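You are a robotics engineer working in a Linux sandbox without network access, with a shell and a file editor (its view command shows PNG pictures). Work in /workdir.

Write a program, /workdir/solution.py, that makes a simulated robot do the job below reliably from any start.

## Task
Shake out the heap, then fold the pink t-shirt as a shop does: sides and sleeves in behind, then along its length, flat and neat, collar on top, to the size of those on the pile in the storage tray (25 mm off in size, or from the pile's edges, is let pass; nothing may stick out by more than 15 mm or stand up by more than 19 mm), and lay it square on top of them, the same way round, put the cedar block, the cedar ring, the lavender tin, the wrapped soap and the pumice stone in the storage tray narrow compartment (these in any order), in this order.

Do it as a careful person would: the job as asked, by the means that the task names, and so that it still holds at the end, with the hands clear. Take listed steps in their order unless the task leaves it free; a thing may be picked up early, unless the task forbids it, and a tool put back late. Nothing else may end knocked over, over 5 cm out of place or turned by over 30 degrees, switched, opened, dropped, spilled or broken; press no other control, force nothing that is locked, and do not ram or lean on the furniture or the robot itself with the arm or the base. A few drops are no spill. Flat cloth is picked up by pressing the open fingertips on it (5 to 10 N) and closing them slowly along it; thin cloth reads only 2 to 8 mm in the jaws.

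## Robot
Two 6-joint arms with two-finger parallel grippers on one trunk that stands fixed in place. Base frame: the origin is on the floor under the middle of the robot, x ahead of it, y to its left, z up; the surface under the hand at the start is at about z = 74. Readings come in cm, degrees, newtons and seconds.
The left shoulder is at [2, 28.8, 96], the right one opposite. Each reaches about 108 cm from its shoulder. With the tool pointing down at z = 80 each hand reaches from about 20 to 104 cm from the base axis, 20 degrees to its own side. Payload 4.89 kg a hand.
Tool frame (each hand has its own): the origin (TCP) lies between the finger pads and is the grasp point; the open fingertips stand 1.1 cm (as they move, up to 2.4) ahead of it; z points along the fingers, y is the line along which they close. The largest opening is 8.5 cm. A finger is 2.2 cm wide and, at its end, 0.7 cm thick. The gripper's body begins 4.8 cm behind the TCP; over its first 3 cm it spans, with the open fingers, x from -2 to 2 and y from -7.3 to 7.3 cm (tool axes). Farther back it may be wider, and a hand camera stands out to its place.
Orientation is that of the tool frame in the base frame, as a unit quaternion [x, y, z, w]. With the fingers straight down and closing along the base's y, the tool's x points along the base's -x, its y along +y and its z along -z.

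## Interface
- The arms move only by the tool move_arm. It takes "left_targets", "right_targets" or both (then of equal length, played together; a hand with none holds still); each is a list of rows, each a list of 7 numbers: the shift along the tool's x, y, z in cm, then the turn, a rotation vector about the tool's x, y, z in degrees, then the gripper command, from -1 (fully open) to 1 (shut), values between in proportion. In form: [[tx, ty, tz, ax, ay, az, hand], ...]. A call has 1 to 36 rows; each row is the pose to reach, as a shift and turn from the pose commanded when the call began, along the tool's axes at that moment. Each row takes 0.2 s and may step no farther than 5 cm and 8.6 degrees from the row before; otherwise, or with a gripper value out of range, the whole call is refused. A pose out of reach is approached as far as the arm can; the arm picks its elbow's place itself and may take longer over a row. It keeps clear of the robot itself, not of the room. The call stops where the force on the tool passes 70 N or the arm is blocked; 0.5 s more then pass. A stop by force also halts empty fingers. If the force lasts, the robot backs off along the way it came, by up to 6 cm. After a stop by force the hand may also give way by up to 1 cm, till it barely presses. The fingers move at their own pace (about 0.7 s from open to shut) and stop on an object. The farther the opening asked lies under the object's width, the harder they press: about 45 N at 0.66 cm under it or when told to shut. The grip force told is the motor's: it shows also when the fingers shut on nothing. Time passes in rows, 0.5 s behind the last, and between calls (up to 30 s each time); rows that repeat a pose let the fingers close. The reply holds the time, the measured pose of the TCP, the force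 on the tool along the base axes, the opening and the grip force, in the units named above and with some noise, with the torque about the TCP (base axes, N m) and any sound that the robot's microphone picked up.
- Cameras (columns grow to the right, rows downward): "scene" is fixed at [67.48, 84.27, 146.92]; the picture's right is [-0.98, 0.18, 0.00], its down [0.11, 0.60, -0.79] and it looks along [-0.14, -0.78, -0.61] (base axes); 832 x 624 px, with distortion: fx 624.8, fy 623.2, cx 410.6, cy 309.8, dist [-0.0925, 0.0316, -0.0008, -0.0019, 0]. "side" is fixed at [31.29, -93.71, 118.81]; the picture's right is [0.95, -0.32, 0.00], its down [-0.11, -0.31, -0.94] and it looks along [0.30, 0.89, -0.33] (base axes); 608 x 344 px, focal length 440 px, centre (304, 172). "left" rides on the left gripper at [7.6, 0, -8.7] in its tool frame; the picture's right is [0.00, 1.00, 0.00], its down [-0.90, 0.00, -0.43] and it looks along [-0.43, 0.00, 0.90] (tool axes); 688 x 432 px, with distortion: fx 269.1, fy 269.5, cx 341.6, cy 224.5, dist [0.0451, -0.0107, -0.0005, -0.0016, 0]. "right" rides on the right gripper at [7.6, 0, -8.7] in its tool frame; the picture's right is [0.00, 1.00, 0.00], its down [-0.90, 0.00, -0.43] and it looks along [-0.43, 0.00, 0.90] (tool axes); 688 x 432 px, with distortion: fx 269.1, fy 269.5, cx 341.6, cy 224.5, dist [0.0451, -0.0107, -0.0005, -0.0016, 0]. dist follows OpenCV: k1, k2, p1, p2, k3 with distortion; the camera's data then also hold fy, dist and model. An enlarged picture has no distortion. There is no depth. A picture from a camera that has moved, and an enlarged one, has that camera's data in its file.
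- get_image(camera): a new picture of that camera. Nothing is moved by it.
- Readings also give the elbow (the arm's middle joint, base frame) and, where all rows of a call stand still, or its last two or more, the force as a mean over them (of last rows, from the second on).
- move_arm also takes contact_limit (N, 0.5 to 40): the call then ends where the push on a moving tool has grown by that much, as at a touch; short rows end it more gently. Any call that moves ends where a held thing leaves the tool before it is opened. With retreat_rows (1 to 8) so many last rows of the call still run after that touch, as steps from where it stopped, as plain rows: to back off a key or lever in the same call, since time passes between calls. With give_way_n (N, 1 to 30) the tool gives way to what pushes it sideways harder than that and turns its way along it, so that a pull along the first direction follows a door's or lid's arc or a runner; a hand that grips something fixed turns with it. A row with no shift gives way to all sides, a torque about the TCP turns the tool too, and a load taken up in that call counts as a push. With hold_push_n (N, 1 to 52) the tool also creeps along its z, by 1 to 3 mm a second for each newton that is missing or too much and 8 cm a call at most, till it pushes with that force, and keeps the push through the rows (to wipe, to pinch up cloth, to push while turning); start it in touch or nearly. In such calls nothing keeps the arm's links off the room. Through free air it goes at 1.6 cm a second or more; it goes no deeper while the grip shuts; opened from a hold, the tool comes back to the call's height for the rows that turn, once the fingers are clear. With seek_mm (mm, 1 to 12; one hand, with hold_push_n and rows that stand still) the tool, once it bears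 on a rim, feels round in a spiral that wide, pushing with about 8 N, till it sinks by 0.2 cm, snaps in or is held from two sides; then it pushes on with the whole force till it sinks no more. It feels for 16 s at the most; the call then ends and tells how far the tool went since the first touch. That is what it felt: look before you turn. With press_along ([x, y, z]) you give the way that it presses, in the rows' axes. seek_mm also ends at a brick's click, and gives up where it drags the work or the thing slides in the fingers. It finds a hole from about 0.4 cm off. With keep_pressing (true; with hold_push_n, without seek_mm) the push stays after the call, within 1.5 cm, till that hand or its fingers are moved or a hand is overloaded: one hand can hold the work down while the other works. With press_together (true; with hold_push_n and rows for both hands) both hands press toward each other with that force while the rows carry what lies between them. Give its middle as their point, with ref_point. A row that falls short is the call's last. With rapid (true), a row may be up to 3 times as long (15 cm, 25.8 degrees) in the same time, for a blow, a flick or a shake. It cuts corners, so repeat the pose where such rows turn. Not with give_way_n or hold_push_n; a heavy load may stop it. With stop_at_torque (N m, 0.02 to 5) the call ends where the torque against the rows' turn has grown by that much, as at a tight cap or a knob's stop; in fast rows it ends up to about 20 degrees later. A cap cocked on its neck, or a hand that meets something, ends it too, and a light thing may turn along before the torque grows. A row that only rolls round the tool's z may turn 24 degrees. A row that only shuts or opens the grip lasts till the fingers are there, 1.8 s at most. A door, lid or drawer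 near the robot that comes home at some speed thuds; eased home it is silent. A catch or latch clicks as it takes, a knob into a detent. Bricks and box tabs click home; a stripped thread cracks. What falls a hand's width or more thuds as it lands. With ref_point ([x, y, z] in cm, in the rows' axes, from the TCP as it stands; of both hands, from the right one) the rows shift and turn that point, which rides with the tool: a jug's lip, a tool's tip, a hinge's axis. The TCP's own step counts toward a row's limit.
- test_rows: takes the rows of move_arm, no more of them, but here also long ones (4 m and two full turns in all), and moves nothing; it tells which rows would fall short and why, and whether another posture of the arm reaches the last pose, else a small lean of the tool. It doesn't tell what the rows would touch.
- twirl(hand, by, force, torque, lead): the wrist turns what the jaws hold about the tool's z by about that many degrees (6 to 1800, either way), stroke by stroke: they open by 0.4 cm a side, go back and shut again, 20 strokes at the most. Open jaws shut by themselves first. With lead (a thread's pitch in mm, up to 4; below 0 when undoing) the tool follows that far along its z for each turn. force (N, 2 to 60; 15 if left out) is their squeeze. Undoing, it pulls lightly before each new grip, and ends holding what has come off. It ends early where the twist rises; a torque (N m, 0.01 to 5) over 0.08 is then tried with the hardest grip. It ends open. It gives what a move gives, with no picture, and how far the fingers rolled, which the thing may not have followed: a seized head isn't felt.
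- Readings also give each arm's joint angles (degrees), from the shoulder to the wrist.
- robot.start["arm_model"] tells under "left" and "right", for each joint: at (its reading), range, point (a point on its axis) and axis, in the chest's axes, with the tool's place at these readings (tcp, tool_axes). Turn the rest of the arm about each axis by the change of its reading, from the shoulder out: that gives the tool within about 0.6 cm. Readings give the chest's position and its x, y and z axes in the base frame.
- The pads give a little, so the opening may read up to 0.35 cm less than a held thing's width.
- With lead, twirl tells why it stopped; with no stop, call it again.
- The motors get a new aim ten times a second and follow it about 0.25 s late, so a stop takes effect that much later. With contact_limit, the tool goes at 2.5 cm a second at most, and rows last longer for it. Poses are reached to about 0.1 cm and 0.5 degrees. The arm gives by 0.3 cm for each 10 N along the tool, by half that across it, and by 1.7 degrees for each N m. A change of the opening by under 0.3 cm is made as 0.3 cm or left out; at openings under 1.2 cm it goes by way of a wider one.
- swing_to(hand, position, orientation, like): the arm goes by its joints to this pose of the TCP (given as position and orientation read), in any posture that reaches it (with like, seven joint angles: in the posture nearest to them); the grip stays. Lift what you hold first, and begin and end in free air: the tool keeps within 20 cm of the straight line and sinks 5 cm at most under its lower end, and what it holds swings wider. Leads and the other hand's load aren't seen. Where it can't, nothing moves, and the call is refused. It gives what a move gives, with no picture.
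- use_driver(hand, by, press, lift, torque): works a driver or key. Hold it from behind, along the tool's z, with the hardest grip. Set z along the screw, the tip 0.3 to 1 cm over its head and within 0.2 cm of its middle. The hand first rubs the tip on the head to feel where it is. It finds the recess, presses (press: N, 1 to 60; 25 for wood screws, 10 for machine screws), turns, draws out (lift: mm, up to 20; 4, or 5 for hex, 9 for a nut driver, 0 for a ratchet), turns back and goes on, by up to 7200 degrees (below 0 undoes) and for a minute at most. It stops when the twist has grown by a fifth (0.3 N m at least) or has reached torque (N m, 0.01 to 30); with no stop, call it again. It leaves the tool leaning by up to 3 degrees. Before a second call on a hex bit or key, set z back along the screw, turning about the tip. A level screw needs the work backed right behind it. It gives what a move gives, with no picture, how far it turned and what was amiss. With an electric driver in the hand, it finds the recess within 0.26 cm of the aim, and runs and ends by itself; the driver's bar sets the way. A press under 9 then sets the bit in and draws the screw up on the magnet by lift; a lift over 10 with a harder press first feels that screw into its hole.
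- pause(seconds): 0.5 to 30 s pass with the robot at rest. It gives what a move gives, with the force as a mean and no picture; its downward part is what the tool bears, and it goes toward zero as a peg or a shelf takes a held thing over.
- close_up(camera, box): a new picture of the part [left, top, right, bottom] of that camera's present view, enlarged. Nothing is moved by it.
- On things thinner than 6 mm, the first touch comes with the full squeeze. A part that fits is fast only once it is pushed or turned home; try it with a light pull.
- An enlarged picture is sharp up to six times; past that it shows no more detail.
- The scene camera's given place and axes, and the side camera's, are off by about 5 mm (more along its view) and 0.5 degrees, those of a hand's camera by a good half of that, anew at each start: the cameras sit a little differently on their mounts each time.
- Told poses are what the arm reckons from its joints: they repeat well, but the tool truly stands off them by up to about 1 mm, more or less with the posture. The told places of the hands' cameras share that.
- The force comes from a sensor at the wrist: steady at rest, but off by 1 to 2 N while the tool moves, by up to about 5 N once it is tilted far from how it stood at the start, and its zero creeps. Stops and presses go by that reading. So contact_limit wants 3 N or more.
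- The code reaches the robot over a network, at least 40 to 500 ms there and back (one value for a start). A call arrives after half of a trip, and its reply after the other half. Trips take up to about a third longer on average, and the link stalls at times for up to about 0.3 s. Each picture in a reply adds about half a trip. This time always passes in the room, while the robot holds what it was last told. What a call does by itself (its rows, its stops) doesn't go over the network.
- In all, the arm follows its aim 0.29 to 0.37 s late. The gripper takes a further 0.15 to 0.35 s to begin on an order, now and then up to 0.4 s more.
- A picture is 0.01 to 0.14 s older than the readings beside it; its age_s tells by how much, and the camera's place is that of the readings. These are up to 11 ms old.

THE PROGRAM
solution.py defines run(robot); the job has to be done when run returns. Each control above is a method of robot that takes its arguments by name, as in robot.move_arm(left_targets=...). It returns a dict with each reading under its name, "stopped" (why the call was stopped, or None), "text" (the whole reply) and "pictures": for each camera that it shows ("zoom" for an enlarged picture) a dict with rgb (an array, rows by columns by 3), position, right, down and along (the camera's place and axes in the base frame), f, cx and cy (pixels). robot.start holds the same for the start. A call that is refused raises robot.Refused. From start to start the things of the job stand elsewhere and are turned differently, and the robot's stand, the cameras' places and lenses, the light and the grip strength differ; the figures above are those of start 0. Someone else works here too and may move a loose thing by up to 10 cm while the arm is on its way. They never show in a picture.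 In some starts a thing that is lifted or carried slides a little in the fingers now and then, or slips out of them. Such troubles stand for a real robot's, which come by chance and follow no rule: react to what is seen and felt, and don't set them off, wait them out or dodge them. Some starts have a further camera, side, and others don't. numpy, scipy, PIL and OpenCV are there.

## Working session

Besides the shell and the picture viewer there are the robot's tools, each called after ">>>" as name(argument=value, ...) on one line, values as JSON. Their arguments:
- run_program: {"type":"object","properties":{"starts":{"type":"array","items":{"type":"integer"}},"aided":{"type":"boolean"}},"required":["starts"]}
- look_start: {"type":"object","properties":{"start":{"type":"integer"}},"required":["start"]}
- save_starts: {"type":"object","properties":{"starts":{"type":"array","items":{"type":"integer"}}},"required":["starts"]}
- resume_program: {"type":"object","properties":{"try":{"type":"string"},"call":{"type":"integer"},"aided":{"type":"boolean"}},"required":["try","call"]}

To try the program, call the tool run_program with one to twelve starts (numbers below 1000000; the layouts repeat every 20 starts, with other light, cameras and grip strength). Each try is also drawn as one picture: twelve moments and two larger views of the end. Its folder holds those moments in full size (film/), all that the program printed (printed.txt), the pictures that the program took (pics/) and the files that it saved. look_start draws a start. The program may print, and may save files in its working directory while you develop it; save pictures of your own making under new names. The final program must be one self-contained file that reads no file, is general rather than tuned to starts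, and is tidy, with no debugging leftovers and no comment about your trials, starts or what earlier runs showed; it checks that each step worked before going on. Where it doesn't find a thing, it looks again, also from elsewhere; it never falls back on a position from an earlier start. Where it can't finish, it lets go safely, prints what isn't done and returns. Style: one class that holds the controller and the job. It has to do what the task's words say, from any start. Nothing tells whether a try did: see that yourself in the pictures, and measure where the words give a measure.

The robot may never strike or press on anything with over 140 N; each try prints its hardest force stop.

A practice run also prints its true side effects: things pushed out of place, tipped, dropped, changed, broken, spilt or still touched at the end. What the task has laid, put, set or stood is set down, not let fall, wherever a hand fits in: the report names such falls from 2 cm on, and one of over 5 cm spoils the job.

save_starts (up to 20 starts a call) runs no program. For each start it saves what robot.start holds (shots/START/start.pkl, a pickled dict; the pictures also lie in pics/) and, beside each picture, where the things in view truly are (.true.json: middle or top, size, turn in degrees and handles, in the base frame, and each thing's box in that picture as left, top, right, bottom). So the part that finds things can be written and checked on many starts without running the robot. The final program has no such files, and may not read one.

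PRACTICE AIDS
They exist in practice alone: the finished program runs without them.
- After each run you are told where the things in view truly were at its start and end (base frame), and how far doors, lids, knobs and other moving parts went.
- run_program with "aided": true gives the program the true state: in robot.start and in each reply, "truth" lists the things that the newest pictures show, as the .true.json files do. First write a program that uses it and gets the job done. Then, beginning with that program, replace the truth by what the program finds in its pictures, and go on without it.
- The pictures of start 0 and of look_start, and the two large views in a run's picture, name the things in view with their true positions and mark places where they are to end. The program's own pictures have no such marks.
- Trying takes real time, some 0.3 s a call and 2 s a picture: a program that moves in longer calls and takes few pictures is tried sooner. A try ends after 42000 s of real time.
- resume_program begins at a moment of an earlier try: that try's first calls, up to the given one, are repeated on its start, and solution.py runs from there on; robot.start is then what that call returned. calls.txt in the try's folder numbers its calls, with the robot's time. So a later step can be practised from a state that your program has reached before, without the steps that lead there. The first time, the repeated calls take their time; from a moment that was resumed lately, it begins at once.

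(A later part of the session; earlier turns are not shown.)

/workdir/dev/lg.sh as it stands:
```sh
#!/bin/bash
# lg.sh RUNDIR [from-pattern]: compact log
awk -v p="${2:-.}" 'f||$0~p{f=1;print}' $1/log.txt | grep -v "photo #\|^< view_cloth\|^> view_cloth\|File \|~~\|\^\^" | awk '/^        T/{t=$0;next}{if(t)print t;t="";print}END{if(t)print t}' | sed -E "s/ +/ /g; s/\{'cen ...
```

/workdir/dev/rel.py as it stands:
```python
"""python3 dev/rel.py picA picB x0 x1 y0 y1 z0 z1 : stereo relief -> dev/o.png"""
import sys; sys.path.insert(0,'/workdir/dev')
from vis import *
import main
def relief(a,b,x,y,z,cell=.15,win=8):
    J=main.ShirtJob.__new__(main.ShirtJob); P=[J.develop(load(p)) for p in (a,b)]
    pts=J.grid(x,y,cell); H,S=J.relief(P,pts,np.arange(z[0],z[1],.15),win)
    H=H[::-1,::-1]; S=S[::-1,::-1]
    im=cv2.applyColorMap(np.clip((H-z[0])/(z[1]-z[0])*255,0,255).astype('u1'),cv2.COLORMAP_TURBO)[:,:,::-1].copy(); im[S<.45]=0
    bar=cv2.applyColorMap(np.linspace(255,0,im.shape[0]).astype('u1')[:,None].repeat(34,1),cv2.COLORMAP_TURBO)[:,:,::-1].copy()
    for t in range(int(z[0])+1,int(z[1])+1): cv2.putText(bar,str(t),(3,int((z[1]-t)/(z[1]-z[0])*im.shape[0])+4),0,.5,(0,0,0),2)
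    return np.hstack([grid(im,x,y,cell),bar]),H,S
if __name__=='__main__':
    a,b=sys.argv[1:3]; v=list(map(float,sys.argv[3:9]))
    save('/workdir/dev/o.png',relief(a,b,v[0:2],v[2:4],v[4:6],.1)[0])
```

```bash
cd /workdir; dev/lg.sh runs/015_start56 "> fold_hem" | awk '/> spot_thing/{exit}{print}' | cut -c1-250; ls runs/015_start56/pics | tr '\n' ' '
```

```text
> fold_hem ([44.7 28.2 90.5] [69.9 28.2] <(352, 385)> <(352, 385, 2)>) 
> end_of ([44.7 28.2 90.5] <(30814, 2)> -1) 
< end_of ([45.1 -6.8 90.5] 11.1) 
> end_of ([44.7 28.2 90.5] <(30814, 2)> 1) 
< end_of ([44.7 61.2 90.5] 11.1) 
< fit_part ([44.5 -3.5 88.1] 0.169) 
> pinch ({left:[56.1 -4.9 74.2 0.5 -12.0 4.1] right:[34.0 -5.1 74.2 0.5 -0.0 4.1]} 5.0 0.5 {left:[56.1 -2.9 74.2 0.5 -12.1 10.3] right:[34.0 -3.1 74.2 0.5 -0.1 10.3]}) 
 8877s c292.3 #127 n13 | l [56.0 -5.0 74.5 0.1 -11.8 4.1] F[-0.7 -1.1 1.8] w5.0 g0 | r [33.8 -5.1 74.4 0.3 -0.2 3.9] F[-0.4 0.3 0.1] w5.04 g0 
 T ([51.4 -6.4 75.4] [39.0 -4.4 74.7] [49.3 48.9 74.5] [41.6 45.8 75.4] [47.1 61.1 74.3]) top_z: 78.3, lies_open: 0.53}
 8973s c295.9 #128 n13 {hold_push_n:9} | l [56.0 -3.1 74.4 0.5 -12.0 9.6] e0.5 F[-0.7 -5.5 8.6] w1.67 g2 | r [34.0 -3.0 74.2 0.3 -0.0 10.3] e0.7 F[-0.3 -2.3 4.1] w1.67 g1 
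 T ([51.8 -5.8 75.4] [39.0 -3.9 74.8] [49.3 48.9 74.5] [41.6 45.8 75.4] [47.1 61.1 74.3]) top_z: 78.3, lies_open: 0.53}
 9028s c297.7 #129 n1 | l [56.0 -2.9 74.3 0.6 -12.1 10.4] F[-1.2 -1.4 9.1] w0.32 g40 | r [34.1 -2.9 74.3 0.8 0.0 10.9] F[0.7 -0.1 8.0] w0.32 g40 
 T ([52.6 -5.2 75.6] [38.8 -3.9 75.3] [49.3 48.9 74.5] [41.7 45.8 75.4] [47.1 61.1 74.3]) top_z: 78.3, lies_open: 0.53}
 9083s c300.2 #130 n7 | l [56.2 -5.0 73.9 0.3 -12.0 2.5] F[-2.0 5.0 9.3] w7.27 g1 | r [33.9 -5.1 73.6 0.5 -0.1 3.6] F[-0.7 2.6 1.1] w6.97 g0 
 T ([51.9 -5.6 75.3] [39.0 -4.2 74.7] [49.3 48.9 74.5] [41.6 45.8 75.4] [47.1 61.1 74.3]) top_z: 78.3, lies_open: 0.53}
 9191s c303.8 #131 n13 {hold_push_n:9} | l [56.0 -3.0 74.4 1.0 -12.1 11.2] F[-0.5 -3.6 4.9] w1.67 g2 | r [34.0 -3.1 74.2 0.2 -0.1 10.4] e0.6 F[0.3 -2.2 3.0] w1.67 g2 
 T ([51.6 -5.6 75.4] [39.0 -4.4 74.8] [49.3 48.9 74.5] [41.6 45.8 75.4] [47.1 61.1 74.3]) top_z: 78.3, lies_open: 0.53}
 9360s c309.7 #132 n1 | l [56.0 -2.8 74.3 1.2 -12.4 11.9] F[0.2 -0.4 4.7] w0.49 g7 | r [34.0 -3.1 74.3 0.2 0.1 10.6] F[-1.2 0.8 5.3] w0.43 g24 
 T ([51.7 -5.5 75.5] [38.8 -4.2 75.3] [49.3 48.9 74.5] [41.6 45.7 75.4] [47.0 61.1 74.3]) top_z: 78.3, lies_open: 0.53}
 9483s c313.1 #133 n7 | r [34.0 -5.7 74.9 0.3 -0.0 0.3] e1.5 F[-4.5 -13.3 43.9] w8.57 g19 
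 T ([51.7 -5.5 75.5] [38.8 -4.7 74.7] [49.3 48.9 74.5] [41.6 45.7 75.4] [47.0 61.1 74.3]) top_z: 78.3, lies_open: 0.53}
 9644s c317.2 #135 n13 {hold_push_n:9} | r [33.9 -2.5 74.6 0.7 -0.2 13.8] e0.6 F[-0.3 -0.2 -1.1] w1.64 g0 
 T ([51.6 -5.5 75.5] [38.7 -4.4 74.7] [49.3 48.9 74.5] [41.6 45.7 75.4] [47.0 61.1 74.3]) top_z: 78.3, lies_open: 0.53}
 9729s c319.7 #137 n1 | r [33.9 -2.5 74.6 0.7 -0.3 14.0] F[-0.3 -0.2 -0.8] w0.29 g40 
 T ([51.6 -5.5 75.5] [38.2 -4.3 75.0] [49.3 48.9 74.5] [41.6 45.7 75.4] [47.0 61.1 74.3]) top_z: 78.3, lies_open: 0.53}
 9935s c327.9 #139 n33 | l [56.4 6.8 92.6 0.5 -11.8 -0.0] F[-0.6 -1.3 0.2] w0.4 g4 | r [33.5 6.5 92.8 0.7 -0.0 0.2] F[0.3 -0.4 -0.6] w0.29 g40 
 T ([51.9 6.9 93.5] [38.0 5.4 93.3] [47.6 21.9 74.5] [40.1 18.3 75.4] [44.6 34.0 74.3]) top_z: 95.1, lies_open: 0.33}
< fit_part ([47.2 -31.8 93.1] 0.147) 
 10064s c332.7 #142 n12 | l [53.2 25.4 76.0 0.4 -11.6 -21.5] F[-1.1 -1.0 0.5] w0.43 g5 | r [30.3 25.3 76.0 0.6 0.1 -21.7] F[0.1 -0.6 1.8] w0.29 g40 
 T ([48.2 26.1 77.2] [34.8 24.6 77.1] [47.5 22.4 74.5] [40.0 18.9 75.4] [44.5 34.2 74.5]) top_z: 80.1, lies_open: 0.29}
> release ({left:1 right:-1} 3.0) 
 10149s c336.4 #144 n7 | l [54.4 27.3 92.0 0.2 -11.9 -0.0] F[-0.9 -0.6 -0.3] w3.04 g0 | r [30.3 27.1 92.0 0.6 0.2 -0.3] F[-0.4 0.3 0.0] w3.01 g0 
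 T ([48.3 26.9 76.1] [34.1 27.6 75.8] [47.5 22.4 74.5] [40.0 18.9 75.4] [44.5 34.3 74.4]) top_z: 80.1, lies_open: 0.29}
 10153s c338.8 #145 n7 | l [53.9 47.4 116.7 -89.9 -0.1 -0.2] F[0.4 -0.4 -0.3] w8.51 g0 | r [54.1 8.5 116.6 90.2 -0.1 0.2] F[-0.2 -0.4 -0.4] w8.51 g0 
> measure_fold ([45.0 27.9 90.0] <(16650, 2)>) 
< measure_fold ([42.7 16.7 91.3] [37.6 28.9]) 
 widths [28.5 28.3 28.8 28.8 29. 29. 29.3]
> find_tray () 
 10166s c342.8 #149 n6 | r [47.6 -28.1 117.7 89.8 -0.3 -9.3] F[0.3 0.1 1.2] w8.51 g0 
> measure_fold ([47.8 -35.8 3.3] <(23663, 2)>) 
< measure_fold ([47.9 -35.9 3.2] [35.9 27.4]) 
> lay_on_pile ([42.7 16.7 91.3] [37.6 28.9] <(352, 385)> <(352, 385, 2)>) 
> end_of ([42.7 16.7 91.3] <(16650, 2)> 1) 
< end_of ([42.1 33.8 91.3] 11.5) 
 10175s c346.5 #151 n10 | l [53.8 29.1 92.0 1.3 -11.9 -0.0] F[-0.1 -0.9 0.2] w8.51 g0 | r [30.6 28.4 91.9 1.7 0.2 0.0] F[-0.2 0.3 -0.2] w8.51 g0 
> pinch ({left:[53.7 30.8 74.4 1.3 -11.9 -4.6] right:[30.6 30.2 74.4 1.3 0.1 -4.6]} 8.0 0.8 {left:[53.8 27.3 74.4 1.3 -11.7 -11.5] right:[30.7 26.7 74.4 1.3 0.3 -11.5]}) 
 10200s c348.9 #152 n7 | l [53.7 30.8 73.7 1.3 -11.9 -4.6] F[-0.8 -0.6 0.9] w8.05 g0 | r [30.7 30.2 73.8 1.3 0.2 -4.8] F[-0.2 -0.1 0.6] w7.99 g0 
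 T ([48.4 27.0 76.0] [34.3 27.7 75.6] [47.5 22.3 74.5] [40.0 18.9 75.4] [44.5 34.3 74.4]) top_z: 80.1, lies_open: 0.29}
 10303s c352.5 #153 n13 {hold_push_n:9} | l [53.6 27.3 74.4 1.6 -11.5 -11.3] e0.6 F[-0.1 2.2 5.6] w2.0 g2 | r [30.7 26.8 74.4 1.4 0.4 -11.4] e0.6 F[0.0 1.9 6.8] w2.0 g1 
 T ([48.3 26.6 75.8] [34.0 26.7 76.0] [47.5 22.1 74.5] [39.9 18.8 75.4] [44.4 30.3 74.7]) top_z: 80.1, lies_open: 0.26}
 10418s c355.5 #154 n1 | l [53.7 27.2 74.5 1.3 -11.4 -11.6] F[0.5 -0.1 6.3] w0.68 g29 | r [30.7 26.7 74.6 1.3 0.2 -11.5] F[0.6 -2.1 12.6] w0.76 g24 
 T ([48.3 26.5 76.1] [33.8 26.6 76.5] [47.5 22.1 74.5] [39.9 18.9 75.4] [44.5 29.4 74.5]) top_z: 80.1, lies_open: 0.25}
 10504s c357.9 #155 n7 | l [53.6 30.8 73.6 1.5 -12.1 -4.4] F[-0.7 -0.4 0.8] w8.08 g0 | r [30.6 30.3 73.3 1.3 0.1 -4.6] F[-0.5 0.3 1.7] w8.05 g0 
 T ([48.2 26.9 75.7] [33.9 27.4 75.9] [47.5 22.1 74.5] [39.9 18.7 75.4] [44.0 31.8 74.3]) top_z: 80.0, lies_open: 0.27}
 10636s c361.6 #156 n13 {hold_push_n:9} | l [53.6 27.3 74.4 1.2 -11.8 -10.9] e0.6 F[-1.0 1.2 3.9] w1.96 g1 | r [30.7 26.7 74.4 1.3 0.2 -11.2] e0.6 F[-0.1 1.7 5.6] w2.0 g0 
 T ([48.2 26.6 75.8] [33.8 26.5 75.9] [47.4 22.0 74.5] [39.9 18.6 75.4] [43.9 30.4 74.7]) top_z: 80.0, lies_open: 0.26}
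 10843s c367.5 #157 n1 | l [53.7 27.2 74.5 1.0 -11.7 -11.5] F[-0.7 -0.3 5.5] w0.72 g21 | r [30.7 26.7 74.5 1.3 0.4 -11.5] F[-0.3 -1.5 8.2] w0.59 g23 
 T ([48.3 26.7 75.9] [33.7 26.6 76.1] [47.4 22.1 74.5] [39.9 18.6 75.4] [44.0 29.8 74.6]) top_z: 80.0, lies_open: 0.25}
 10901s c370.0 #158 n7 | l [53.6 30.8 73.6 1.6 -12.1 -4.5] F[-0.8 -0.3 0.9] w8.05 g0 | r [30.6 30.2 73.4 1.3 0.0 -4.4] F[-0.2 0.0 1.3] w8.08 g1 
 T ([48.2 26.9 75.8] [33.9 27.3 75.6] [47.4 22.1 74.5] [39.9 18.7 75.4] [43.8 32.0 74.2]) top_z: 80.0, lies_open: 0.27}
 10991s c373.5 #159 n13 {hold_push_n:9} | l [53.6 27.2 74.4 1.3 -11.5 -11.3] e0.6 F[-1.3 2.3 4.0] w2.0 g1 | r [30.7 26.7 74.4 1.3 0.2 -11.4] e0.6 F[0.1 2.1 6.0] w1.96 g0 
 T ([48.1 26.7 75.7] [33.7 26.4 75.7] [47.3 22.0 74.5] [39.8 18.6 75.4] [43.9 30.9 74.7]) top_z: 80.0, lies_open: 0.26}
 11069s c375.7 #160 n1 | l [53.6 27.2 74.4 1.3 -11.5 -11.7] F[-0.2 -0.2 4.5] w0.68 g23 | r [30.7 26.7 74.5 1.3 0.6 -11.7] F[0.0 -0.9 7.6] w0.65 g22 
 T ([48.1 26.6 75.9] [33.4 26.4 75.6] [47.3 22.0 74.5] [39.8 18.6 75.4] [43.8 29.9 74.7]) top_z: 80.0, lies_open: 0.25}
 11577s c384.0 #161 n36 | l [28.4 -25.3 110.7 93.1 -18.2 -5.7] F[-1.1 -0.9 -0.6] w0.52 g40 | r [30.0 -48.9 110.6 93.0 -8.2 9.2] e0.6 F[-0.3 -0.1 -1.3] w0.52 g40 
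 T ([40.3 -46.7 78.6] [32.2 -47.6 109.8] [39.1 -42.9 98.3] [32.4 -22.6 93.5] [27.0 -35.7 111.9]) top_z: 113.9, lies_open: 0.11}
 11730s c388.7 #163 n16 | l [56.9 -23.6 80.3 93.5 -23.4 -3.0] F[-2.2 -1.6 0.4] w0.52 g40 | r [58.3 -47.0 80.4 93.3 -25.0 -1.4] F[-2.1 -1.1 1.8] w0.52 g40 
 T ([41.1 -46.7 78.5] [58.5 -44.6 78.6] [45.3 -45.0 78.8] [45.2 -27.6 78.5] [55.9 -34.1 81.9]) top_z: 84.9, lies_open: 0.23}
 variant 0
> release ({left:1 right:-1} 4.0) 
 11851s c392.1 #165 n6 | l [58.9 -23.4 92.0 93.3 -14.9 -5.7] F[-1.1 -0.6 0.0] w4.03 g0 | r [60.5 -47.0 92.0 93.7 -24.8 -0.3] F[-1.1 -1.6 1.5] w4.03 g0 
 T ([41.1 -46.7 78.5] [58.5 -44.4 78.6] [45.3 -45.0 78.8] [45.1 -27.6 78.5] [62.8 -34.2 79.4]) top_z: 84.8, lies_open: 0.25}
> smooth_collar ([29.1 -37.0 183.2] 37.6 11.8 1.7) 
 11998s c400.2 #170 n25 | l [67.0 -23.0 90.4 93.3 30.7 1.5] F[2.5 1.2 -0.3] w0.0 g28 | r [68.2 -46.6 90.4 92.9 29.6 1.6] F[0.5 1.2 -1.8] w0.0 g32 
 T ([41.1 -46.7 78.5] [58.6 -44.4 78.6] [45.3 -45.0 78.8] [46.3 -27.7 78.5] [63.1 -34.2 78.6]) top_z: 84.9, lies_open: 0.25}
> smooth_collar ([29.1 -37.0 183.2] 37.6 12.5 1.3 -10) 
 12129s c407.7 #175 n21 | l [66.9 -22.3 90.4 93.1 10.5 0.4] F[0.3 0.2 0.4] w0.0 g29 | r [68.3 -47.3 90.4 93.3 10.0 0.5] F[-0.4 0.3 -0.8] w0.0 g32 
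 T ([41.1 -46.7 78.5] [59.3 -45.0 78.6] [47.1 -43.6 78.5] [46.3 -27.7 78.5] [64.2 -32.9 78.6]) top_z: 86.6, lies_open: 0.25}
 12158s c414.4 #180 n18 | l [47.7 72.8 116.2 -89.9 0.1 0.1] F[-0.3 0.0 0.5] w0.0 g29 
 12163s c416.7 #181 n6 | r [47.9 -35.3 113.7 89.9 0.2 -9.6] F[-0.2 -0.1 0.9] w8.51 g0 
 12171s c419.3 #184 n3 | r [47.8 -25.2 113.7 89.9 0.1 -9.7] F[0.1 -0.9 1.0] w8.51 g0 
> find_tray () 
 12184s c422.9 #189 n2 | r [47.8 -28.3 117.6 90.5 -0.0 -9.2] F[-0.2 0.1 0.7] w8.51 g0 
> measure_fold ([47.9 -35.9 3.2] <(27236, 2)>) 
< measure_fold ([49.8 -37.1 4.4] [39.7 30.7]) 
> stow (cedar block -14.8 False) 
 12192s c425.7 #191 n6 | r [78.4 -20.8 99.7 90.0 0.0 -9.6] F[-0.1 -0.6 0.7] w8.51 g0 
000_left.json 000_left.png 000_right.json 000_right.png 000_scene.json 000_scene.png 000_side.json 000_side.png 002_left.json 002_left.png 003_right.json 003_right.png 006_left.json 006_left.png 007_right.json 007_right.png 009_right.json 009_right.png 012_left.json 012_left.png 014_left.json 014_left.png 025_left.json 025_left.png 028_left.json 028_left.png 029_right.json 029_right.png 030_scene.json 030_scene.png 032_right.json 032_right.png 034_right.json 034_right.png 038_scene.json 038_scene.png 041_scene.json 041_scene.png 042_left.json 042_left.png 044_scene.json 044_scene.png 047_scene.json 047_scene.png 050_scene.json 050_scene.png 052_scene.json 052_scene.png 054_scene.json 054_scene.png 056_scene.json 056_scene.png 057_right.json 057_right.png 059_scene.json 059_scene.png 061_scene.json 061_scene.png 064_scene.json 064_scene.png 066_scene.json 066_scene.png 068_scene.json 068_scene.png 070_scene.json 070_scene.png 071_left.json 071_left.png 073_scene.json 073_scene.png 075_scene.json 075_scene.png 077_scene.json 077_scene.png 079_scene.json 079_scene.png 081_scene.json 081_scene.png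 083_scene.json 083_scene.png 086_left.json 086_left.png 087_right.json 087_right.png 088_scene.json 088_scene.png 095_scene.json 095_scene.png 097_scene.json 097_scene.png 099_scene.json 099_scene.png 100_right.json 100_right.png 102_scene.json 102_scene.png 104_scene.json 104_scene.png 106_scene.json 106_scene.png 108_scene.json 108_scene.png 110_scene.json 110_scene.png 112_scene.json 112_scene.png 115_left.json 115_left.png 116_right.json 116_right.png 117_scene.json 117_scene.png 123_scene.json 123_scene.png 125_scene.json 125_scene.png 128_left.json 128_left.png 129_right.json 129_right.png 130_scene.json 130_scene.png 136_scene.json 136_scene.png 139_left.json 139_left.png 140_right.json 140_right.png 141_scene.json 141_scene.png 150_scene.json 150_scene.png 152_scene.json 152_scene.png 154_scene.json 154_scene.png 156_scene.json 156_scene.png 157_right.json 157_right.png 159_scene.json 159_scene.png 162_left.json 162_left.png 163_right.json 163_right.png 164_scene.json 164_scene.png 166_right.json 166_right.png 180_scene.json 180_scene.png 182_scene.json 182_scene.png 184_left.json 184_left.png 185_right.json 185_right.png 186_scene.json 186_scene.png 187_side.json 187_side.png 189_left.json 189_left.png 190_right.json 190_right.png 191_scene.json 191_scene.png 192_side.json 192_side.png 194_left.json 194_left.png 195_right.json 195_right.png 196_scene.json 196_scene.png 197_side.json 197_side.png 200_right.json 200_right.png 201_zoom.json 201_zoom.png 203_right.json 203_right.png 204_zoom.json 204_zoom.png 205_scene.json 205_scene.png 206_side.json 206_side.png 208_right.json 208_right.png 210_right.json 210_right.png 212_right.json 212_right.png 221_right.json 221_right.png 223_right.json 223_right.png 225_right.json 225_right.png 234_right.json 234_right.png 236_right.json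 236_right.png 238_right.json 238_right.png 247_right.json 247_right.png 249_right.json 249_right.png 251_right.json 251_right.png 260_right.json 260_right.png 262_right.json 262_right.png 264_right.json 264_right.png 273_right.json 273_right.png 276_left.json 276_left.png 283_left.json 283_left.png 
```

```bash
cd /workdir; cat dev/show.py; cat dev/views.py; cat dev/rel2.py; grep -n "" runs/015_start42/calls.txt | sed -n 1,12p | cut -c1-200
```

```text
"""python3 dev/show.py COLS WIDTH pic[:l,t,r,b] ... -> dev/o.png"""
import sys
from PIL import Image, ImageDraw
c,w=int(sys.argv[1]),int(sys.argv[2]); ims=[]
for a in sys.argv[3:]:
    p,*b=a.split(':'); i=Image.open(p).convert('RGB')
    if b: i=i.crop(tuple(map(int,b[0].split(','))))
    i=i.resize((w,round(i.size[1]*w/i.size[0])),Image.LANCZOS); ImageDraw.Draw(i).text((3,3),p.split('/')[-3][4:]+' '+p.split('/')[-1][:-4],fill=(0,255,0)); ims.append(i)
h=max(i.size[1] for i in ims); o=Image.new('RGB',(c*w,h*((len(ims)+c-1)//c)))
for k,i in enumerate(ims): o.paste(i,(k%c*w,k//c*h))
o.save('/workdir/dev/o.png')
"""python3 dev/views.py RUNDIR [out] : all view_cloth pairs as orthos with truth marks."""
import sys,re,glob; sys.path.insert(0,'/workdir/dev')
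from vis import *
def photos(d):
    L=open(d+'/log.txt').read().split('\n')
    P=[p for p in sorted(glob.glob(d+'/pics/*.png')) if '/000_' not in p and ('left' in p or 'right' in p)]
    n=-1; ctx=''; T=None; out=[]
    for l in L:
        if l.startswith('        T'):
            T=np.array([[float(v) for v in g.split()] for g in re.findall(r'\[([-\d. ]+)\]',l)[:5]])
        if l.startswith('> '): ctx=l.split()[1]
        if l.startswith('   photo'):
            n+=1
            if n<len(P): out.append((ctx,P[n],T,l.split()[1]))
    return out
def pair(a,b,x,y,res,z=74.4):
    A,B=load(a),load(b); ia,ib=ortho(A,z,x,y,res),ortho(B,z,x,y,res)
    mid=(A['position'][1]+B['position'][1])/2
    c=int((y[1]-mid)/res); im=ib.copy(); im[:,:c]=ia[:,:c]; return im
def marks(im,T,x,y,res):
    if T is not None:
        for p,n in zip(T,'HHSSN'):
            q=(int((y[1]-p[1])/res),int((x[1]-p[0])/res)); cv2.circle(im,q,3,(0,0,255),-1); cv2.putText(im,n,(q[0]+3,q[1]),0,.5,(0,0,255),2)
    return im
def views(d,res=.22):
    P=photos(d); ims=[]
    for k in range(len(P)-1):
        if P[k][0]=='view_cloth' and 'left' in P[k][1] and P[k+1][0]=='view_cloth':
            m=(load(P[k][1])['position']+load(P[k+1][1])['position'])/2
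            x=(m[0]-36,m[0]+42); y=(m[1]-46,m[1]+46)
            ims.append(label(marks(grid(pair(P[k][1],P[k+1][1],x,y,res),x,y,res),P[k+1][2],x,y,res),'    '+d.split('/')[-1][4:]+P[k][3]))
    return ims
if __name__=='__main__':
    ims=[]
    for a in sys.argv[1:]:
        d,*sel=a.split(':'); v=views(d)
        ims+= [v[int(i)] for i in sel[0].split(',')] if sel else v
    save('/workdir/dev/o.png',tile(ims,min(4,len(ims))))
"""python3 dev/rel2.py z0 z1 cell  picA,picB,x0,x1,y0,y1 ... : ortho + relief side by side"""
import sys; sys.path.insert(0,'/workdir/dev')
from vis import *
from rel import relief
z=list(map(float,sys.argv[1:3])); cell=float(sys.argv[3]); rows=[]
for a in sys.argv[4:]:
    A,B,*v=a.split(','); v=list(map(float,v)); x,y=v[:2],v[2:4]
    im,H,S=relief(A,B,x,y,z,cell,win=int(1.3/cell))
    rows.append(np.hstack([grid(ortho(load(p),z[0]+2,x,y,cell),x,y,cell)[:im.shape[0]] for p in (A,B)]+[im]))
    ok=S>.6; print(A[-24:],'median %.1f p90 %.1f p99 %.1f'%tuple(np.percentile(H[ok&(H>z[0]+.8)],[50,90,99])))
W=max(r.shape[1] for r in rows); save('/workdir/dev/o.png',np.vstack([np.pad(r,((0,0),(0,W-r.shape[1]),(0,0))) for r in rows]))
1:1 3.1 s move_arm
2:2 3.2 s get_image
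3:3 3.4 s get_image
4:4 6.0 s move_arm
5:5 6.1 s get_image
6:6 6.3 s get_image
7:7 8.1 s move_arm
8:8 8.2 s get_image
9:9 10.5 s move_arm
10:10 10.6 s get_image
11:11 12.0 s move_arm
12:12 12.1 s get_image
```

```bash
cd /workdir; P=runs/015_start56/pics; python3 dev/show.py 3 620 $P/162_left.png $P/164_scene.png:250,250,650,550 $P/182_scene.png:330,180,580,370 $P/184_left.png $P/185_right.png $P/186_scene.png:330,180,580,370 $P/189_left.png $P/190_right.png $P/191_scene.png:330,180,580,370
```

```text
(no output)
```

View /workdir/dev/o.png

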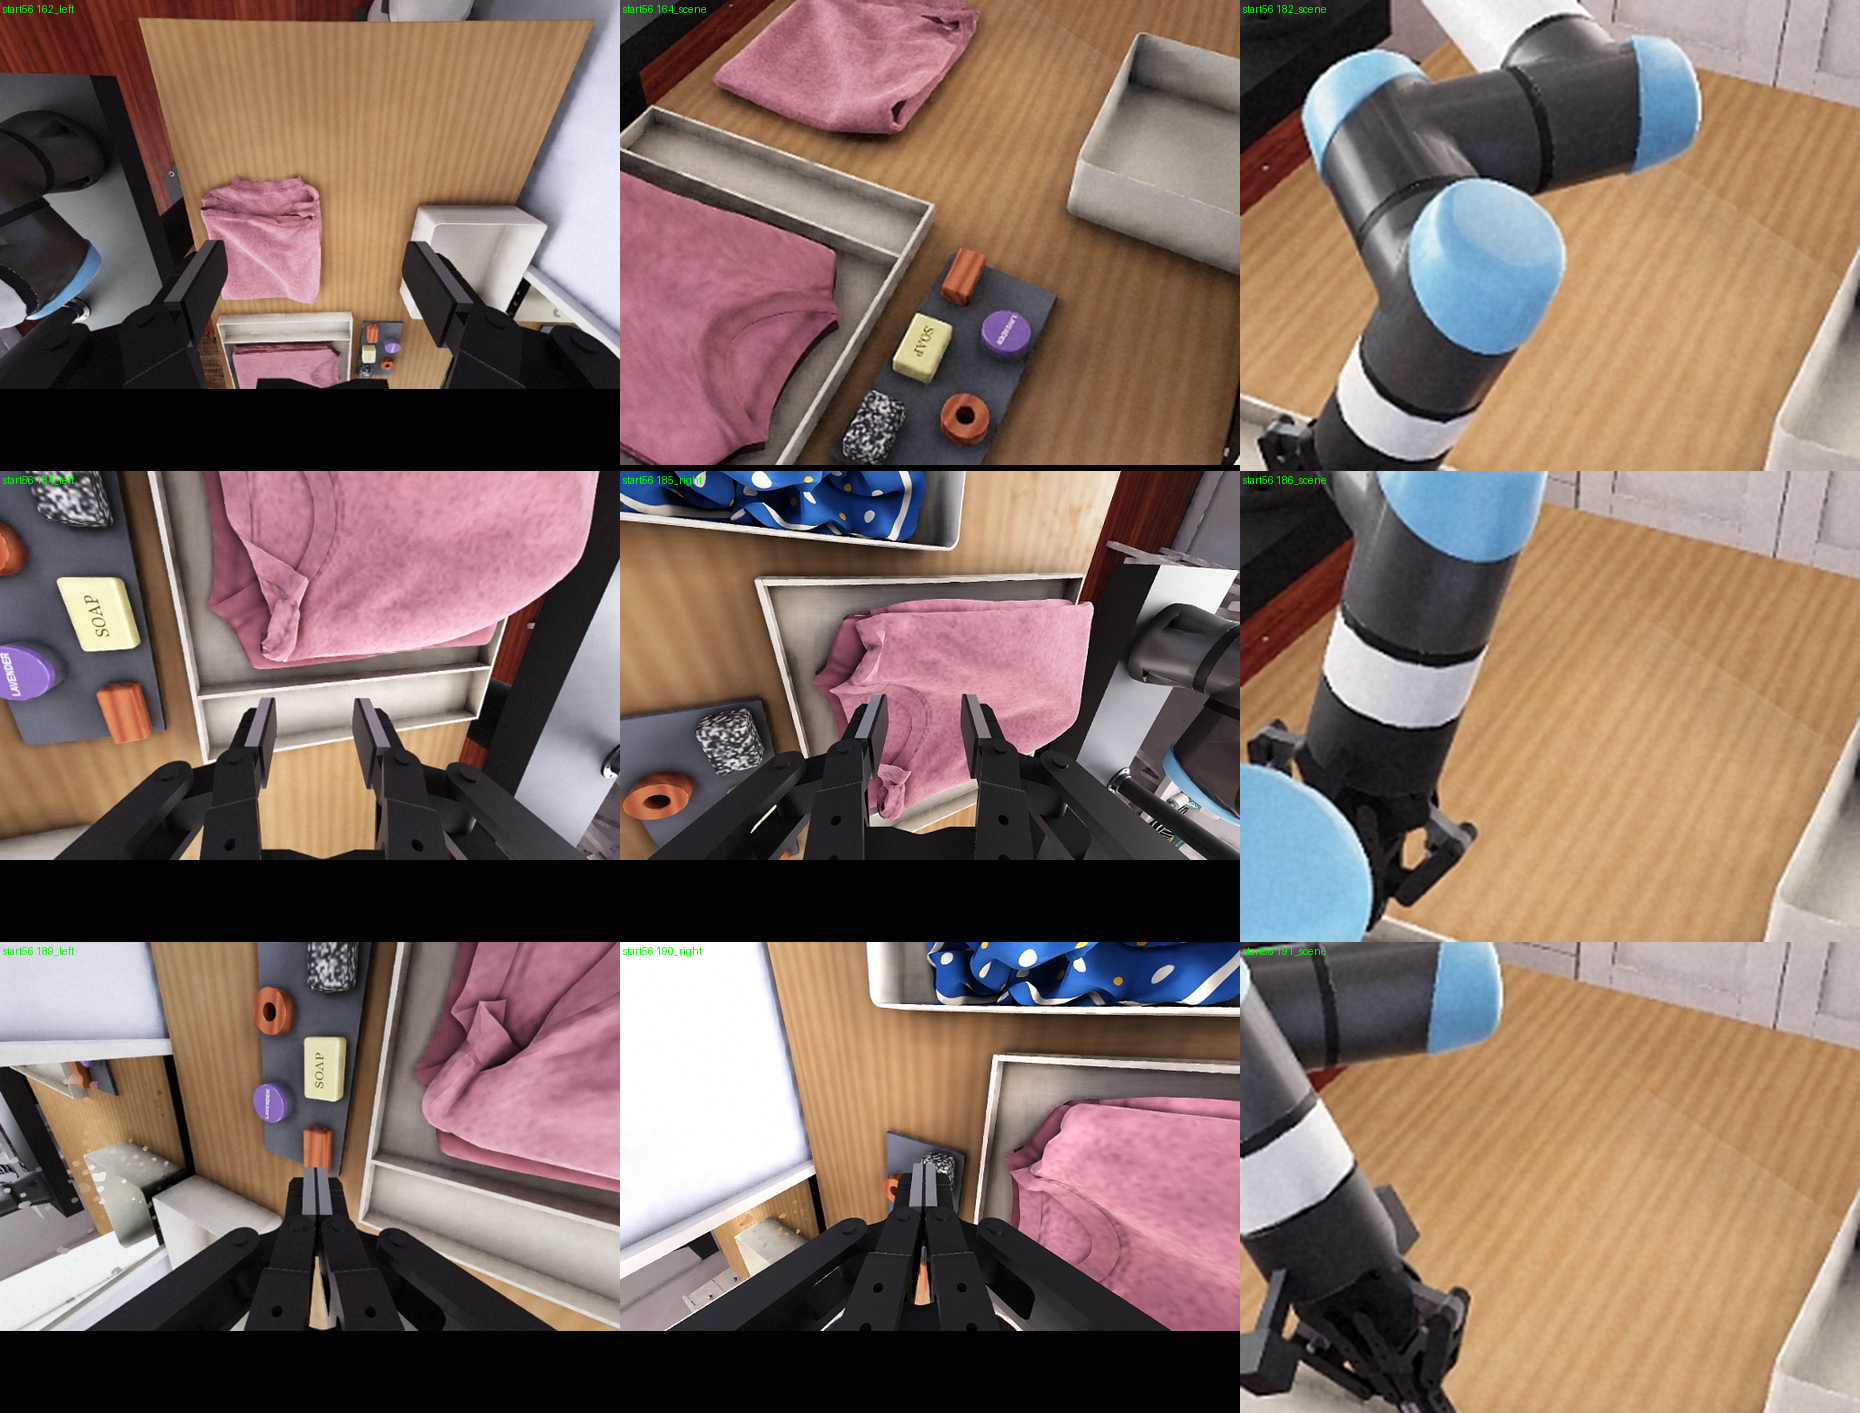

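```bash
cd /workdir; dev/lg.sh runs/015_start42 "> fold_first_side" | awk '/> spot_thing/{exit}{print}' | grep -v "^ T" | cut -c1-200; ls runs/015_start42/pics | grep png | tr '\n' ' '; sed -n '130,200p' runs/015_start42/calls.txt | tr '\n' ';'
```

```text
> fold_first_side ([67.5 -17.7] [66.8 42.8]) 
> pinch_line ([67.5 -17.7] [66.8 42.8]) 
> pinch ({left:[66.8 42.8 74.0 -89.3 0.0 0.0] right:[67.5 -17.7 74.0 90.7 0.0 0.0]} 6.0 0.280) 
 7655s c235.5 #119 n10 | l [66.8 42.5 73.9 -89.1 0.0 -0.3] F[0.4 -0.9 -0.1] w6.0 g0 | r [67.6 -17.6 73.9 90.8 0.1 0.2] F[-0.2 0.2 0.6] w6.04 g0 
 7815s c240.7 #120 n13 {hold_push_n:9} | l [66.8 42.7 74.1 -89.0 0.3 0.2] e0.5 F[0.3 -0.6 8.8] w1.45 g2 | r [67.5 -17.7 74.2 90.8 0.1 0.1] F[0.3 0.5 8.9] w1.45 g2 
 7979s c246.5 #121 n1 | l [66.8 42.8 74.1 -89.5 0.1 -0.2] F[-0.2 0.0 8.6] w0.48 g9 | r [67.5 -17.7 74.2 90.6 0.1 0.1] F[-0.8 0.4 9.1] w0.36 g40 
 8073s c250.4 #122 n16 | l [88.0 42.8 126.6 -90.1 25.2 4.7] e0.5 F[1.2 -2.4 -0.9] w0.44 g7 | r [88.0 -20.4 126.6 90.1 29.7 3.1] F[-0.1 3.2 -1.1] w0.36 g39 
 8216s c256.4 #124 n25 | l [37.9 41.5 75.3 -89.8 5.5 0.2] F[0.8 1.1 -0.2] w0.44 g8 | r [38.1 -19.2 75.2 90.1 20.0 -0.4] F[-0.1 0.0 0.1] w0.36 g40 
> release ({left:1 right:-1} 3.0) 
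 8266s c259.5 #126 n7 | l [37.4 41.4 92.0 -89.8 4.6 -0.2] F[0.3 0.3 -1.3] w3.04 g0 | r [36.3 -19.2 91.9 90.1 20.0 -0.3] F[-0.3 -0.1 -0.3] w2.96 g0 
 8270s c261.4 #127 n6 | l [58.6 31.6 116.7 -90.2 -0.1 0.1] F[0.0 -0.6 -0.1] w8.52 g0 | r [58.6 -7.4 116.9 89.8 0.1 0.4] F[-0.7 -0.1 -0.1] w8.52 g0 
> fold_second_side ([49.5 12.3 90.0] <(352, 390)> <(352, 390, 2)>) 
< fit_part ([45.9 -19.5 85.7] 0.196) 
> pinch ({left:[81.9 29.8 74.1 -89.7 -2.8 -0.0] right:[72.7 -19.8 74.1 90.3 -2.8 -0.0]} 4.6 0.280 {left:[80.1 29.8 74.1 -89.7 -7.0 -0.0] right:[70.9 -19.8 74.1 90.3 -7.0 -0.0]}) 
 8295s c264.8 #131 n10 | l [81.9 29.9 74.3 -89.6 -2.7 0.1] F[1.2 -0.7 0.1] w4.61 g0 | r [72.7 -19.8 74.4 90.4 -2.6 -0.0] F[-0.1 0.0 0.3] w4.61 g0 
 8382s c268.2 #132 n13 {hold_push_n:9} | l [80.3 29.8 74.0 -89.5 -6.3 -0.0] e0.7 F[5.0 1.1 8.9] w1.45 g2 | r [71.0 -19.8 74.1 89.8 -6.5 0.0] e0.6 F[3.7 0.2 7.8] w1.48 g2 
 8565s c273.9 #133 n1 | l [80.1 29.8 74.0 -89.9 -6.9 0.1] F[-1.1 -1.4 9.5] w0.53 g5 | r [70.8 -19.8 74.1 90.3 -7.1 -0.3] F[-2.3 -0.5 9.0] w0.44 g12 
 8713s c278.7 #134 n20 | l [48.2 29.6 75.0 -89.7 34.7 0.3] e0.5 F[0.0 1.4 0.1] w0.27 g40 | r [57.9 -19.9 75.1 90.1 35.1 0.4] F[-0.2 0.0 -0.4] w0.41 g10 
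> release ({left:1 right:-1} 3.0) 
 8781s c282.4 #136 n7 | l [45.3 29.6 92.0 -89.5 32.5 -0.0] F[0.7 0.1 -0.6] w2.99 g0 | r [55.0 -19.9 91.9 89.7 35.0 -0.5] F[-0.1 0.3 -0.6] w2.99 g0 
 8785s c284.1 #137 n5 | l [58.5 31.6 116.8 -90.0 0.0 -0.3] F[-0.3 -0.4 -0.2] w8.52 g0 | r [58.4 -7.2 116.8 90.2 0.1 0.1] F[-0.9 0.0 0.0] w8.52 g0 
> measure_fold ([49.5 12.3 90.0] <(30989, 2)>) 
< measure_fold ([49.5 12.0 90.3] [69.6 28.8]) 
 widths [28. 28.3 28.5 29. 29. 29. 29. 28.8 29. 28.8 28.5 28.3 28.5 28.5
 28.8]
> fold_hem ([49.5 12.0 90.3] [69.6 28.8] <(352, 390)> <(352, 390, 2)>) 
> end_of ([49.5 12.0 90.3] <(30989, 2)> -1) 
< end_of ([49.7 -22.8 90.3] 11.2) 
> end_of ([49.5 12.0 90.3] <(30989, 2)> 1) 
< end_of ([49.5 44.8 90.3] 11.3) 
< fit_part ([46.3 -20.2 86.7] 0.148) 
> pinch ({left:[60.8 -20.9 74.2 0.3 -12.0 4.1] right:[38.5 -21.1 74.2 0.3 -0.0 4.1]} 5.0 0.5 {left:[60.8 -18.9 74.2 0.3 -12.1 10.3] right:[38.5 -19.1 74.2 0.3 -0.1 10.3]}) 
 8832s c289.1 #141 n13 | l [60.8 -20.7 74.2 0.5 -11.8 4.5] F[-0.3 -1.0 0.4] w5.03 g0 | r [38.5 -21.1 74.5 0.5 -0.2 4.2] F[0.1 0.5 -0.1] w5.0 g0 
 8920s c292.4 #142 n13 {hold_push_n:9} | l [60.7 -19.0 74.4 0.0 -12.2 9.7] e0.5 F[-0.5 -3.2 8.2] w1.63 g2 | r [38.6 -19.0 74.2 0.5 0.1 10.1] e0.6 F[-0.1 -1.3 4.3] w1.68 g2 
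 9086s c298.2 #143 n1 | l [60.7 -18.8 74.3 0.1 -12.1 10.3] F[-0.5 -0.6 9.4] w0.83 g6 | r [38.6 -18.9 74.3 0.3 0.2 10.6] F[-0.6 2.5 8.0] w0.32 g40 
 9154s c300.4 #144 n7 | r [38.4 -21.0 73.7 0.2 -0.2 3.6] F[-0.3 5.0 2.8] w7.04 g0 
 9256s c303.9 #146 n13 {hold_push_n:9} | r [38.5 -19.1 74.2 0.3 0.2 10.6] e0.6 F[-0.6 -2.0 7.2] w1.6 g0 
 9320s c306.0 #148 n1 | r [38.5 -19.0 74.3 0.3 -0.0 10.9] F[-0.5 0.3 7.3] w0.56 g28 
 9520s c312.0 #150 n25 | l [61.1 10.6 91.9 0.5 -12.1 -0.2] e0.5 F[-0.6 -0.7 0.0] w0.36 g32 | r [37.8 10.5 92.0 0.5 0.0 -0.1] F[0.1 -0.4 -0.3] w0.53 g27 
< fit_part ([45.9 -29.0 88.0] 0.250) 
 9667s c315.4 #153 n11 | l [59.2 27.9 76.0 0.0 -11.9 -23.8] F[-0.1 -1.6 1.3] w0.36 g33 | r [36.1 27.7 76.0 0.4 0.3 -23.7] F[-0.8 -0.2 0.4] w0.53 g26 
> release ({left:1 right:-1} 3.0) 
 9766s c318.5 #155 n7 | l [60.3 29.8 92.0 0.1 -11.9 -0.2] F[-0.5 -1.0 -0.2] w3.04 g0 | r [36.0 29.8 91.9 0.2 0.2 -0.2] F[-0.9 -0.1 -0.3] w2.99 g0 
 9774s c320.9 #156 n8 | l [58.5 31.6 116.9 -90.2 -0.1 0.1] F[0.2 -0.4 -1.3] w8.48 g0 | r [58.5 -7.2 116.8 89.8 -0.2 0.0] F[-0.2 0.3 -0.7] w8.52 g0 
> measure_fold ([49.5 12.3 90.0] <(17079, 2)>) 
< measure_fold ([48.3 20.1 91.0] [37.0 30.2]) 
 widths [30.3 30.3 30.3 30. 30. 30. 29.8]
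> find_tray () 
 9784s c323.6 #160 n6 | r [52.8 -43.7 117.7 89.9 -0.1 -9.5] F[-0.9 0.1 0.0] w8.52 g0 
> measure_fold ([52.8 -51.3 1.3] <(24356, 2)>) 
< measure_fold ([53.0 -51.9 1.9] [36.4 27.9]) 
> lay_on_pile ([48.3 20.1 91.0] [37.0 30.2] <(352, 390)> <(352, 390, 2)>) 
> end_of ([48.3 20.1 91.0] <(17079, 2)> 1) 
< end_of ([48.0 36.8 91.0] 11.7) 
 9793s c327.2 #162 n12 | l [59.8 32.1 92.0 0.9 -12.1 0.2] F[-0.9 -0.4 0.1] w8.48 g0 | r [36.2 31.6 91.9 1.0 0.3 0.0] F[-0.6 0.3 0.2] w8.52 g0 
> pinch ({left:[59.8 33.7 74.4 1.0 -11.9 -4.6] right:[36.4 33.3 74.4 1.0 0.1 -4.6]} 8.0 0.8 {left:[59.8 30.2 74.4 1.0 -11.8 -11.5] right:[36.4 29.8 74.4 1.0 0.2 -11.5]}) 
 9826s c329.4 #163 n7 | l [59.8 33.6 73.8 1.0 -11.9 -4.9] F[0.0 -0.4 0.4] w8.01 g0 | r [36.4 33.3 73.7 1.1 -0.2 -4.6] F[-0.9 0.0 1.4] w8.04 g0 
 9934s c332.8 #164 n13 {hold_push_n:9} | l [59.7 30.2 74.6 0.8 -11.8 -11.0] F[0.1 2.7 7.7] w2.04 g4 | r [36.4 29.9 74.6 1.0 0.2 -11.5] F[-0.4 2.5 6.3] w1.96 g3 
 10042s c335.2 #165 n1 | l [59.8 30.2 74.7 0.8 -11.8 -11.6] F[1.5 0.6 9.2] w0.71 g28 | r [36.5 29.8 74.7 1.0 0.7 -11.6] F[-0.6 0.7 9.5] w0.8 g38 
 10131s c337.3 #166 n7 | l [59.6 33.7 73.4 1.3 -11.9 -4.4] F[0.6 0.4 2.6] w8.07 g1 
 10285s c340.9 #168 n13 {hold_push_n:9} | l [59.8 30.3 74.5 0.8 -11.9 -11.3] e0.5 F[0.0 1.5 4.7] w1.96 g3 
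 10376s c342.8 #170 n1 | l [59.8 30.1 74.6 0.7 -11.7 -11.6] F[-0.3 -2.6 7.5] w0.77 g28 
 10478s c345.1 #172 n7 | l [59.7 33.8 73.4 1.2 -12.1 -4.6] F[0.2 -0.2 1.0] w8.07 g0 
 10670s c348.7 #174 n13 {hold_push_n:9} | l [59.7 30.2 74.5 0.9 -11.6 -11.4] e0.6 F[-0.1 1.1 4.8] w1.92 g2 
 10755s c350.4 #176 n1 | l [59.7 30.1 74.6 0.8 -11.6 -11.5] F[0.3 -2.4 6.7] w0.71 g26 
 11017s c358.4 #178 n35 | l [34.2 -40.6 109.8 91.6 -15.2 -20.0] e0.5 F[0.6 -0.7 -1.0] w0.53 g40 | r [34.7 -64.6 109.7 91.3 -0.4 0.2] e0.6 F[-1.0 0.4 -0.6] w0.71 g35 
 11185s c362.5 #180 n16 | l [61.8 -39.5 80.4 92.2 1.2 -25.6] F[-1.4 -1.2 2.0] w0.53 g39 | r [62.9 -63.6 80.4 92.2 -24.7 -1.1] F[-1.7 0.6 0.7] w0.71 g35 
 variant 2
> release ({left:1 right:-1} 4.0) 
 11290s c365.3 #182 n6 | l [61.6 -37.3 91.9 92.6 14.9 -14.3] F[0.8 0.2 -0.2] w4.0 g0 | r [65.0 -63.5 92.0 92.3 -24.9 -0.4] F[-1.2 0.2 0.3] w4.0 g0 
> smooth_collar ([34.5 -52.5 181.9] 37.0 12.0 2.3) 
 11371s c371.6 #187 n24 | l [72.1 -39.3 90.4 91.5 47.8 -19.4] F[1.0 0.8 -0.1] w0.0 g32 | r [72.9 -63.3 90.4 91.7 29.9 1.2] F[-0.4 0.3 -0.3] w0.0 g32 
> smooth_collar ([34.5 -52.5 181.9] 37.0 12.7 1.3 -10) 
 11496s c377.4 #192 n22 | l [72.1 -38.6 90.4 92.0 33.8 -23.0] F[1.2 0.1 -0.3] w0.0 g32 | r [72.9 -64.0 90.4 91.7 10.1 0.2] F[-0.2 0.3 -0.2] w0.0 g32 
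 11532s c382.3 #197 n17 | l [48.1 57.2 115.6 -90.1 0.1 -0.6] F[0.9 0.0 -0.9] w0.0 g32 
 11538s c384.3 #198 n6 | r [53.0 -51.3 113.7 90.1 0.0 -9.6] F[-0.5 0.0 0.1] w8.52 g0 
 11546s c386.0 #201 n3 | r [53.0 -41.3 113.7 90.1 -0.2 -9.6] F[-0.7 -0.6 0.5] w8.52 g0 
> find_tray () 
 11557s c387.9 #206 n2 | r [53.0 -44.2 117.7 90.1 0.2 -9.4] F[-1.0 0.3 0.7] w8.52 g0 
> measure_fold ([53.0 -51.9 1.9] <(27868, 2)>) 
< measure_fold ([55.1 -53.1 2.0] [40.4 31.2]) 
> stow (cedar block -14.8 False) 
 11566s c390.2 #208 n6 | r [83.5 -37.6 99.7 90.0 0.0 -9.4] F[-1.1 0.0 0.5] w8.52 g0 
000_left.png 000_right.png 000_scene.png 000_side.png 002_left.png 003_right.png 006_left.png 007_right.png 009_right.png 011_left.png 014_left.png 025_left.png 027_left.png 028_right.png 029_scene.png 031_right.png 033_right.png 037_scene.png 040_scene.png 041_left.png 043_scene.png 046_scene.png 048_scene.png 050_scene.png 052_scene.png 054_scene.png 055_right.png 057_scene.png 060_scene.png 063_scene.png 065_scene.png 067_scene.png 069_scene.png 070_left.png 072_scene.png 075_scene.png 077_scene.png 079_scene.png 081_scene.png 084_scene.png 087_left.png 088_right.png 089_scene.png 096_scene.png 098_scene.png 100_scene.png 101_right.png 103_scene.png 105_scene.png 107_scene.png 109_scene.png 111_scene.png 113_scene.png 116_left.png 117_right.png 118_scene.png 124_scene.png 126_scene.png 128_scene.png 131_left.png 132_right.png 133_scene.png 139_scene.png 141_scene.png 144_left.png 145_right.png 146_scene.png 152_scene.png 155_left.png 156_right.png 157_scene.png 163_scene.png 165_scene.png 167_scene.png 169_scene.png 170_right.png 172_scene.png 175_left.png 176_right.png 177_scene.png 179_right.png 185_scene.png 187_scene.png 189_scene.png 191_scene.png 193_scene.png 195_scene.png 197_scene.png 199_scene.png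 201_left.png 202_right.png 203_scene.png 204_side.png 206_left.png 207_right.png 208_scene.png 209_side.png 211_left.png 212_right.png 213_scene.png 214_side.png 217_right.png 218_zoom.png 220_right.png 221_zoom.png 222_scene.png 223_side.png 225_right.png 227_right.png 229_right.png 234_right.png 236_right.png 245_right.png 247_right.png 256_right.png 258_right.png 260_right.png 269_right.png 271_right.png 273_right.png 278_right.png 281_right.png 289_right.png 291_right.png 294_right.png 296_right.png 298_right.png 306_right.png 309_left.png 318_left.png 130 261.9 s get_image;131 264.8 s move_arm;132 268.2 s move_arm;133 273.9 s move_arm;134 278.7 s move_arm;135 278.8 s get_image;136 282.4 s move_arm;137 284.1 s move_arm;138 284.2 s get_image;139 284.4 s get_image;140 284.7 s get_image;141 289.1 s move_arm;142 292.4 s move_arm;143 298.2 s move_arm;144 300.4 s move_arm;145 300.5 s get_image;146 303.9 s move_arm;147 304.0 s get_image;148 306.0 s move_arm;149 306.1 s get_image;150 312.0 s move_arm;151 312.1 s get_image;152 312.3 s get_image;153 315.4 s move_arm;154 315.5 s get_image;155 318.5 s move_arm;156 320.9 s move_arm;157 321.0 s get_image;158 321.2 s get_image;159 321.4 s get_image;160 323.6 s move_arm;161 323.7 s get_image;162 327.2 s move_arm;163 329.4 s move_arm;164 332.8 s move_arm;165 335.2 s move_arm;166 337.3 s move_arm;167 337.4 s get_image;168 340.9 s move_arm;169 341.0 s get_image;170 342.8 s move_arm;171 342.9 s get_image;172 345.1 s move_arm;173 345.2 s get_image;174 348.7 s move_arm;175 348.8 s get_image;176 350.4 s move_arm;177 350.5 s get_image;178 358.4 s move_arm;179 358.5 s get_image;180 362.5 s move_arm;181 362.6 s get_image;182 365.3 s move_arm;183 365.4 s get_image;184 365.6 s get_image;185 365.7 s get_image;186 365.9 s get_image;187 371.6 s move_arm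;188 371.6 s get_image;189 371.8 s get_image;190 372.0 s get_image;191 372.2 s get_image;192 377.4 s move_arm;193 377.6 s get_image;194 377.7 s get_image;195 377.9 s get_image;196 378.1 s get_image;197 382.3 s move_arm;198 384.3 s move_arm;199 384.4 s get_image;200 384.6 s close_up;
```

```bash
cd /workdir; P=runs/015_start42/pics; python3 dev/show.py 3 620 $P/155_left.png:150,100,550,350 $P/175_left.png:150,100,550,350 $P/177_scene.png:250,200,650,450 $P/201_left.png $P/202_right.png $P/204_side.png:150,100,550,344 $P/206_left.png $P/207_right.png $P/209_side.png:150,100,550,344
```

```text
(no output)
```

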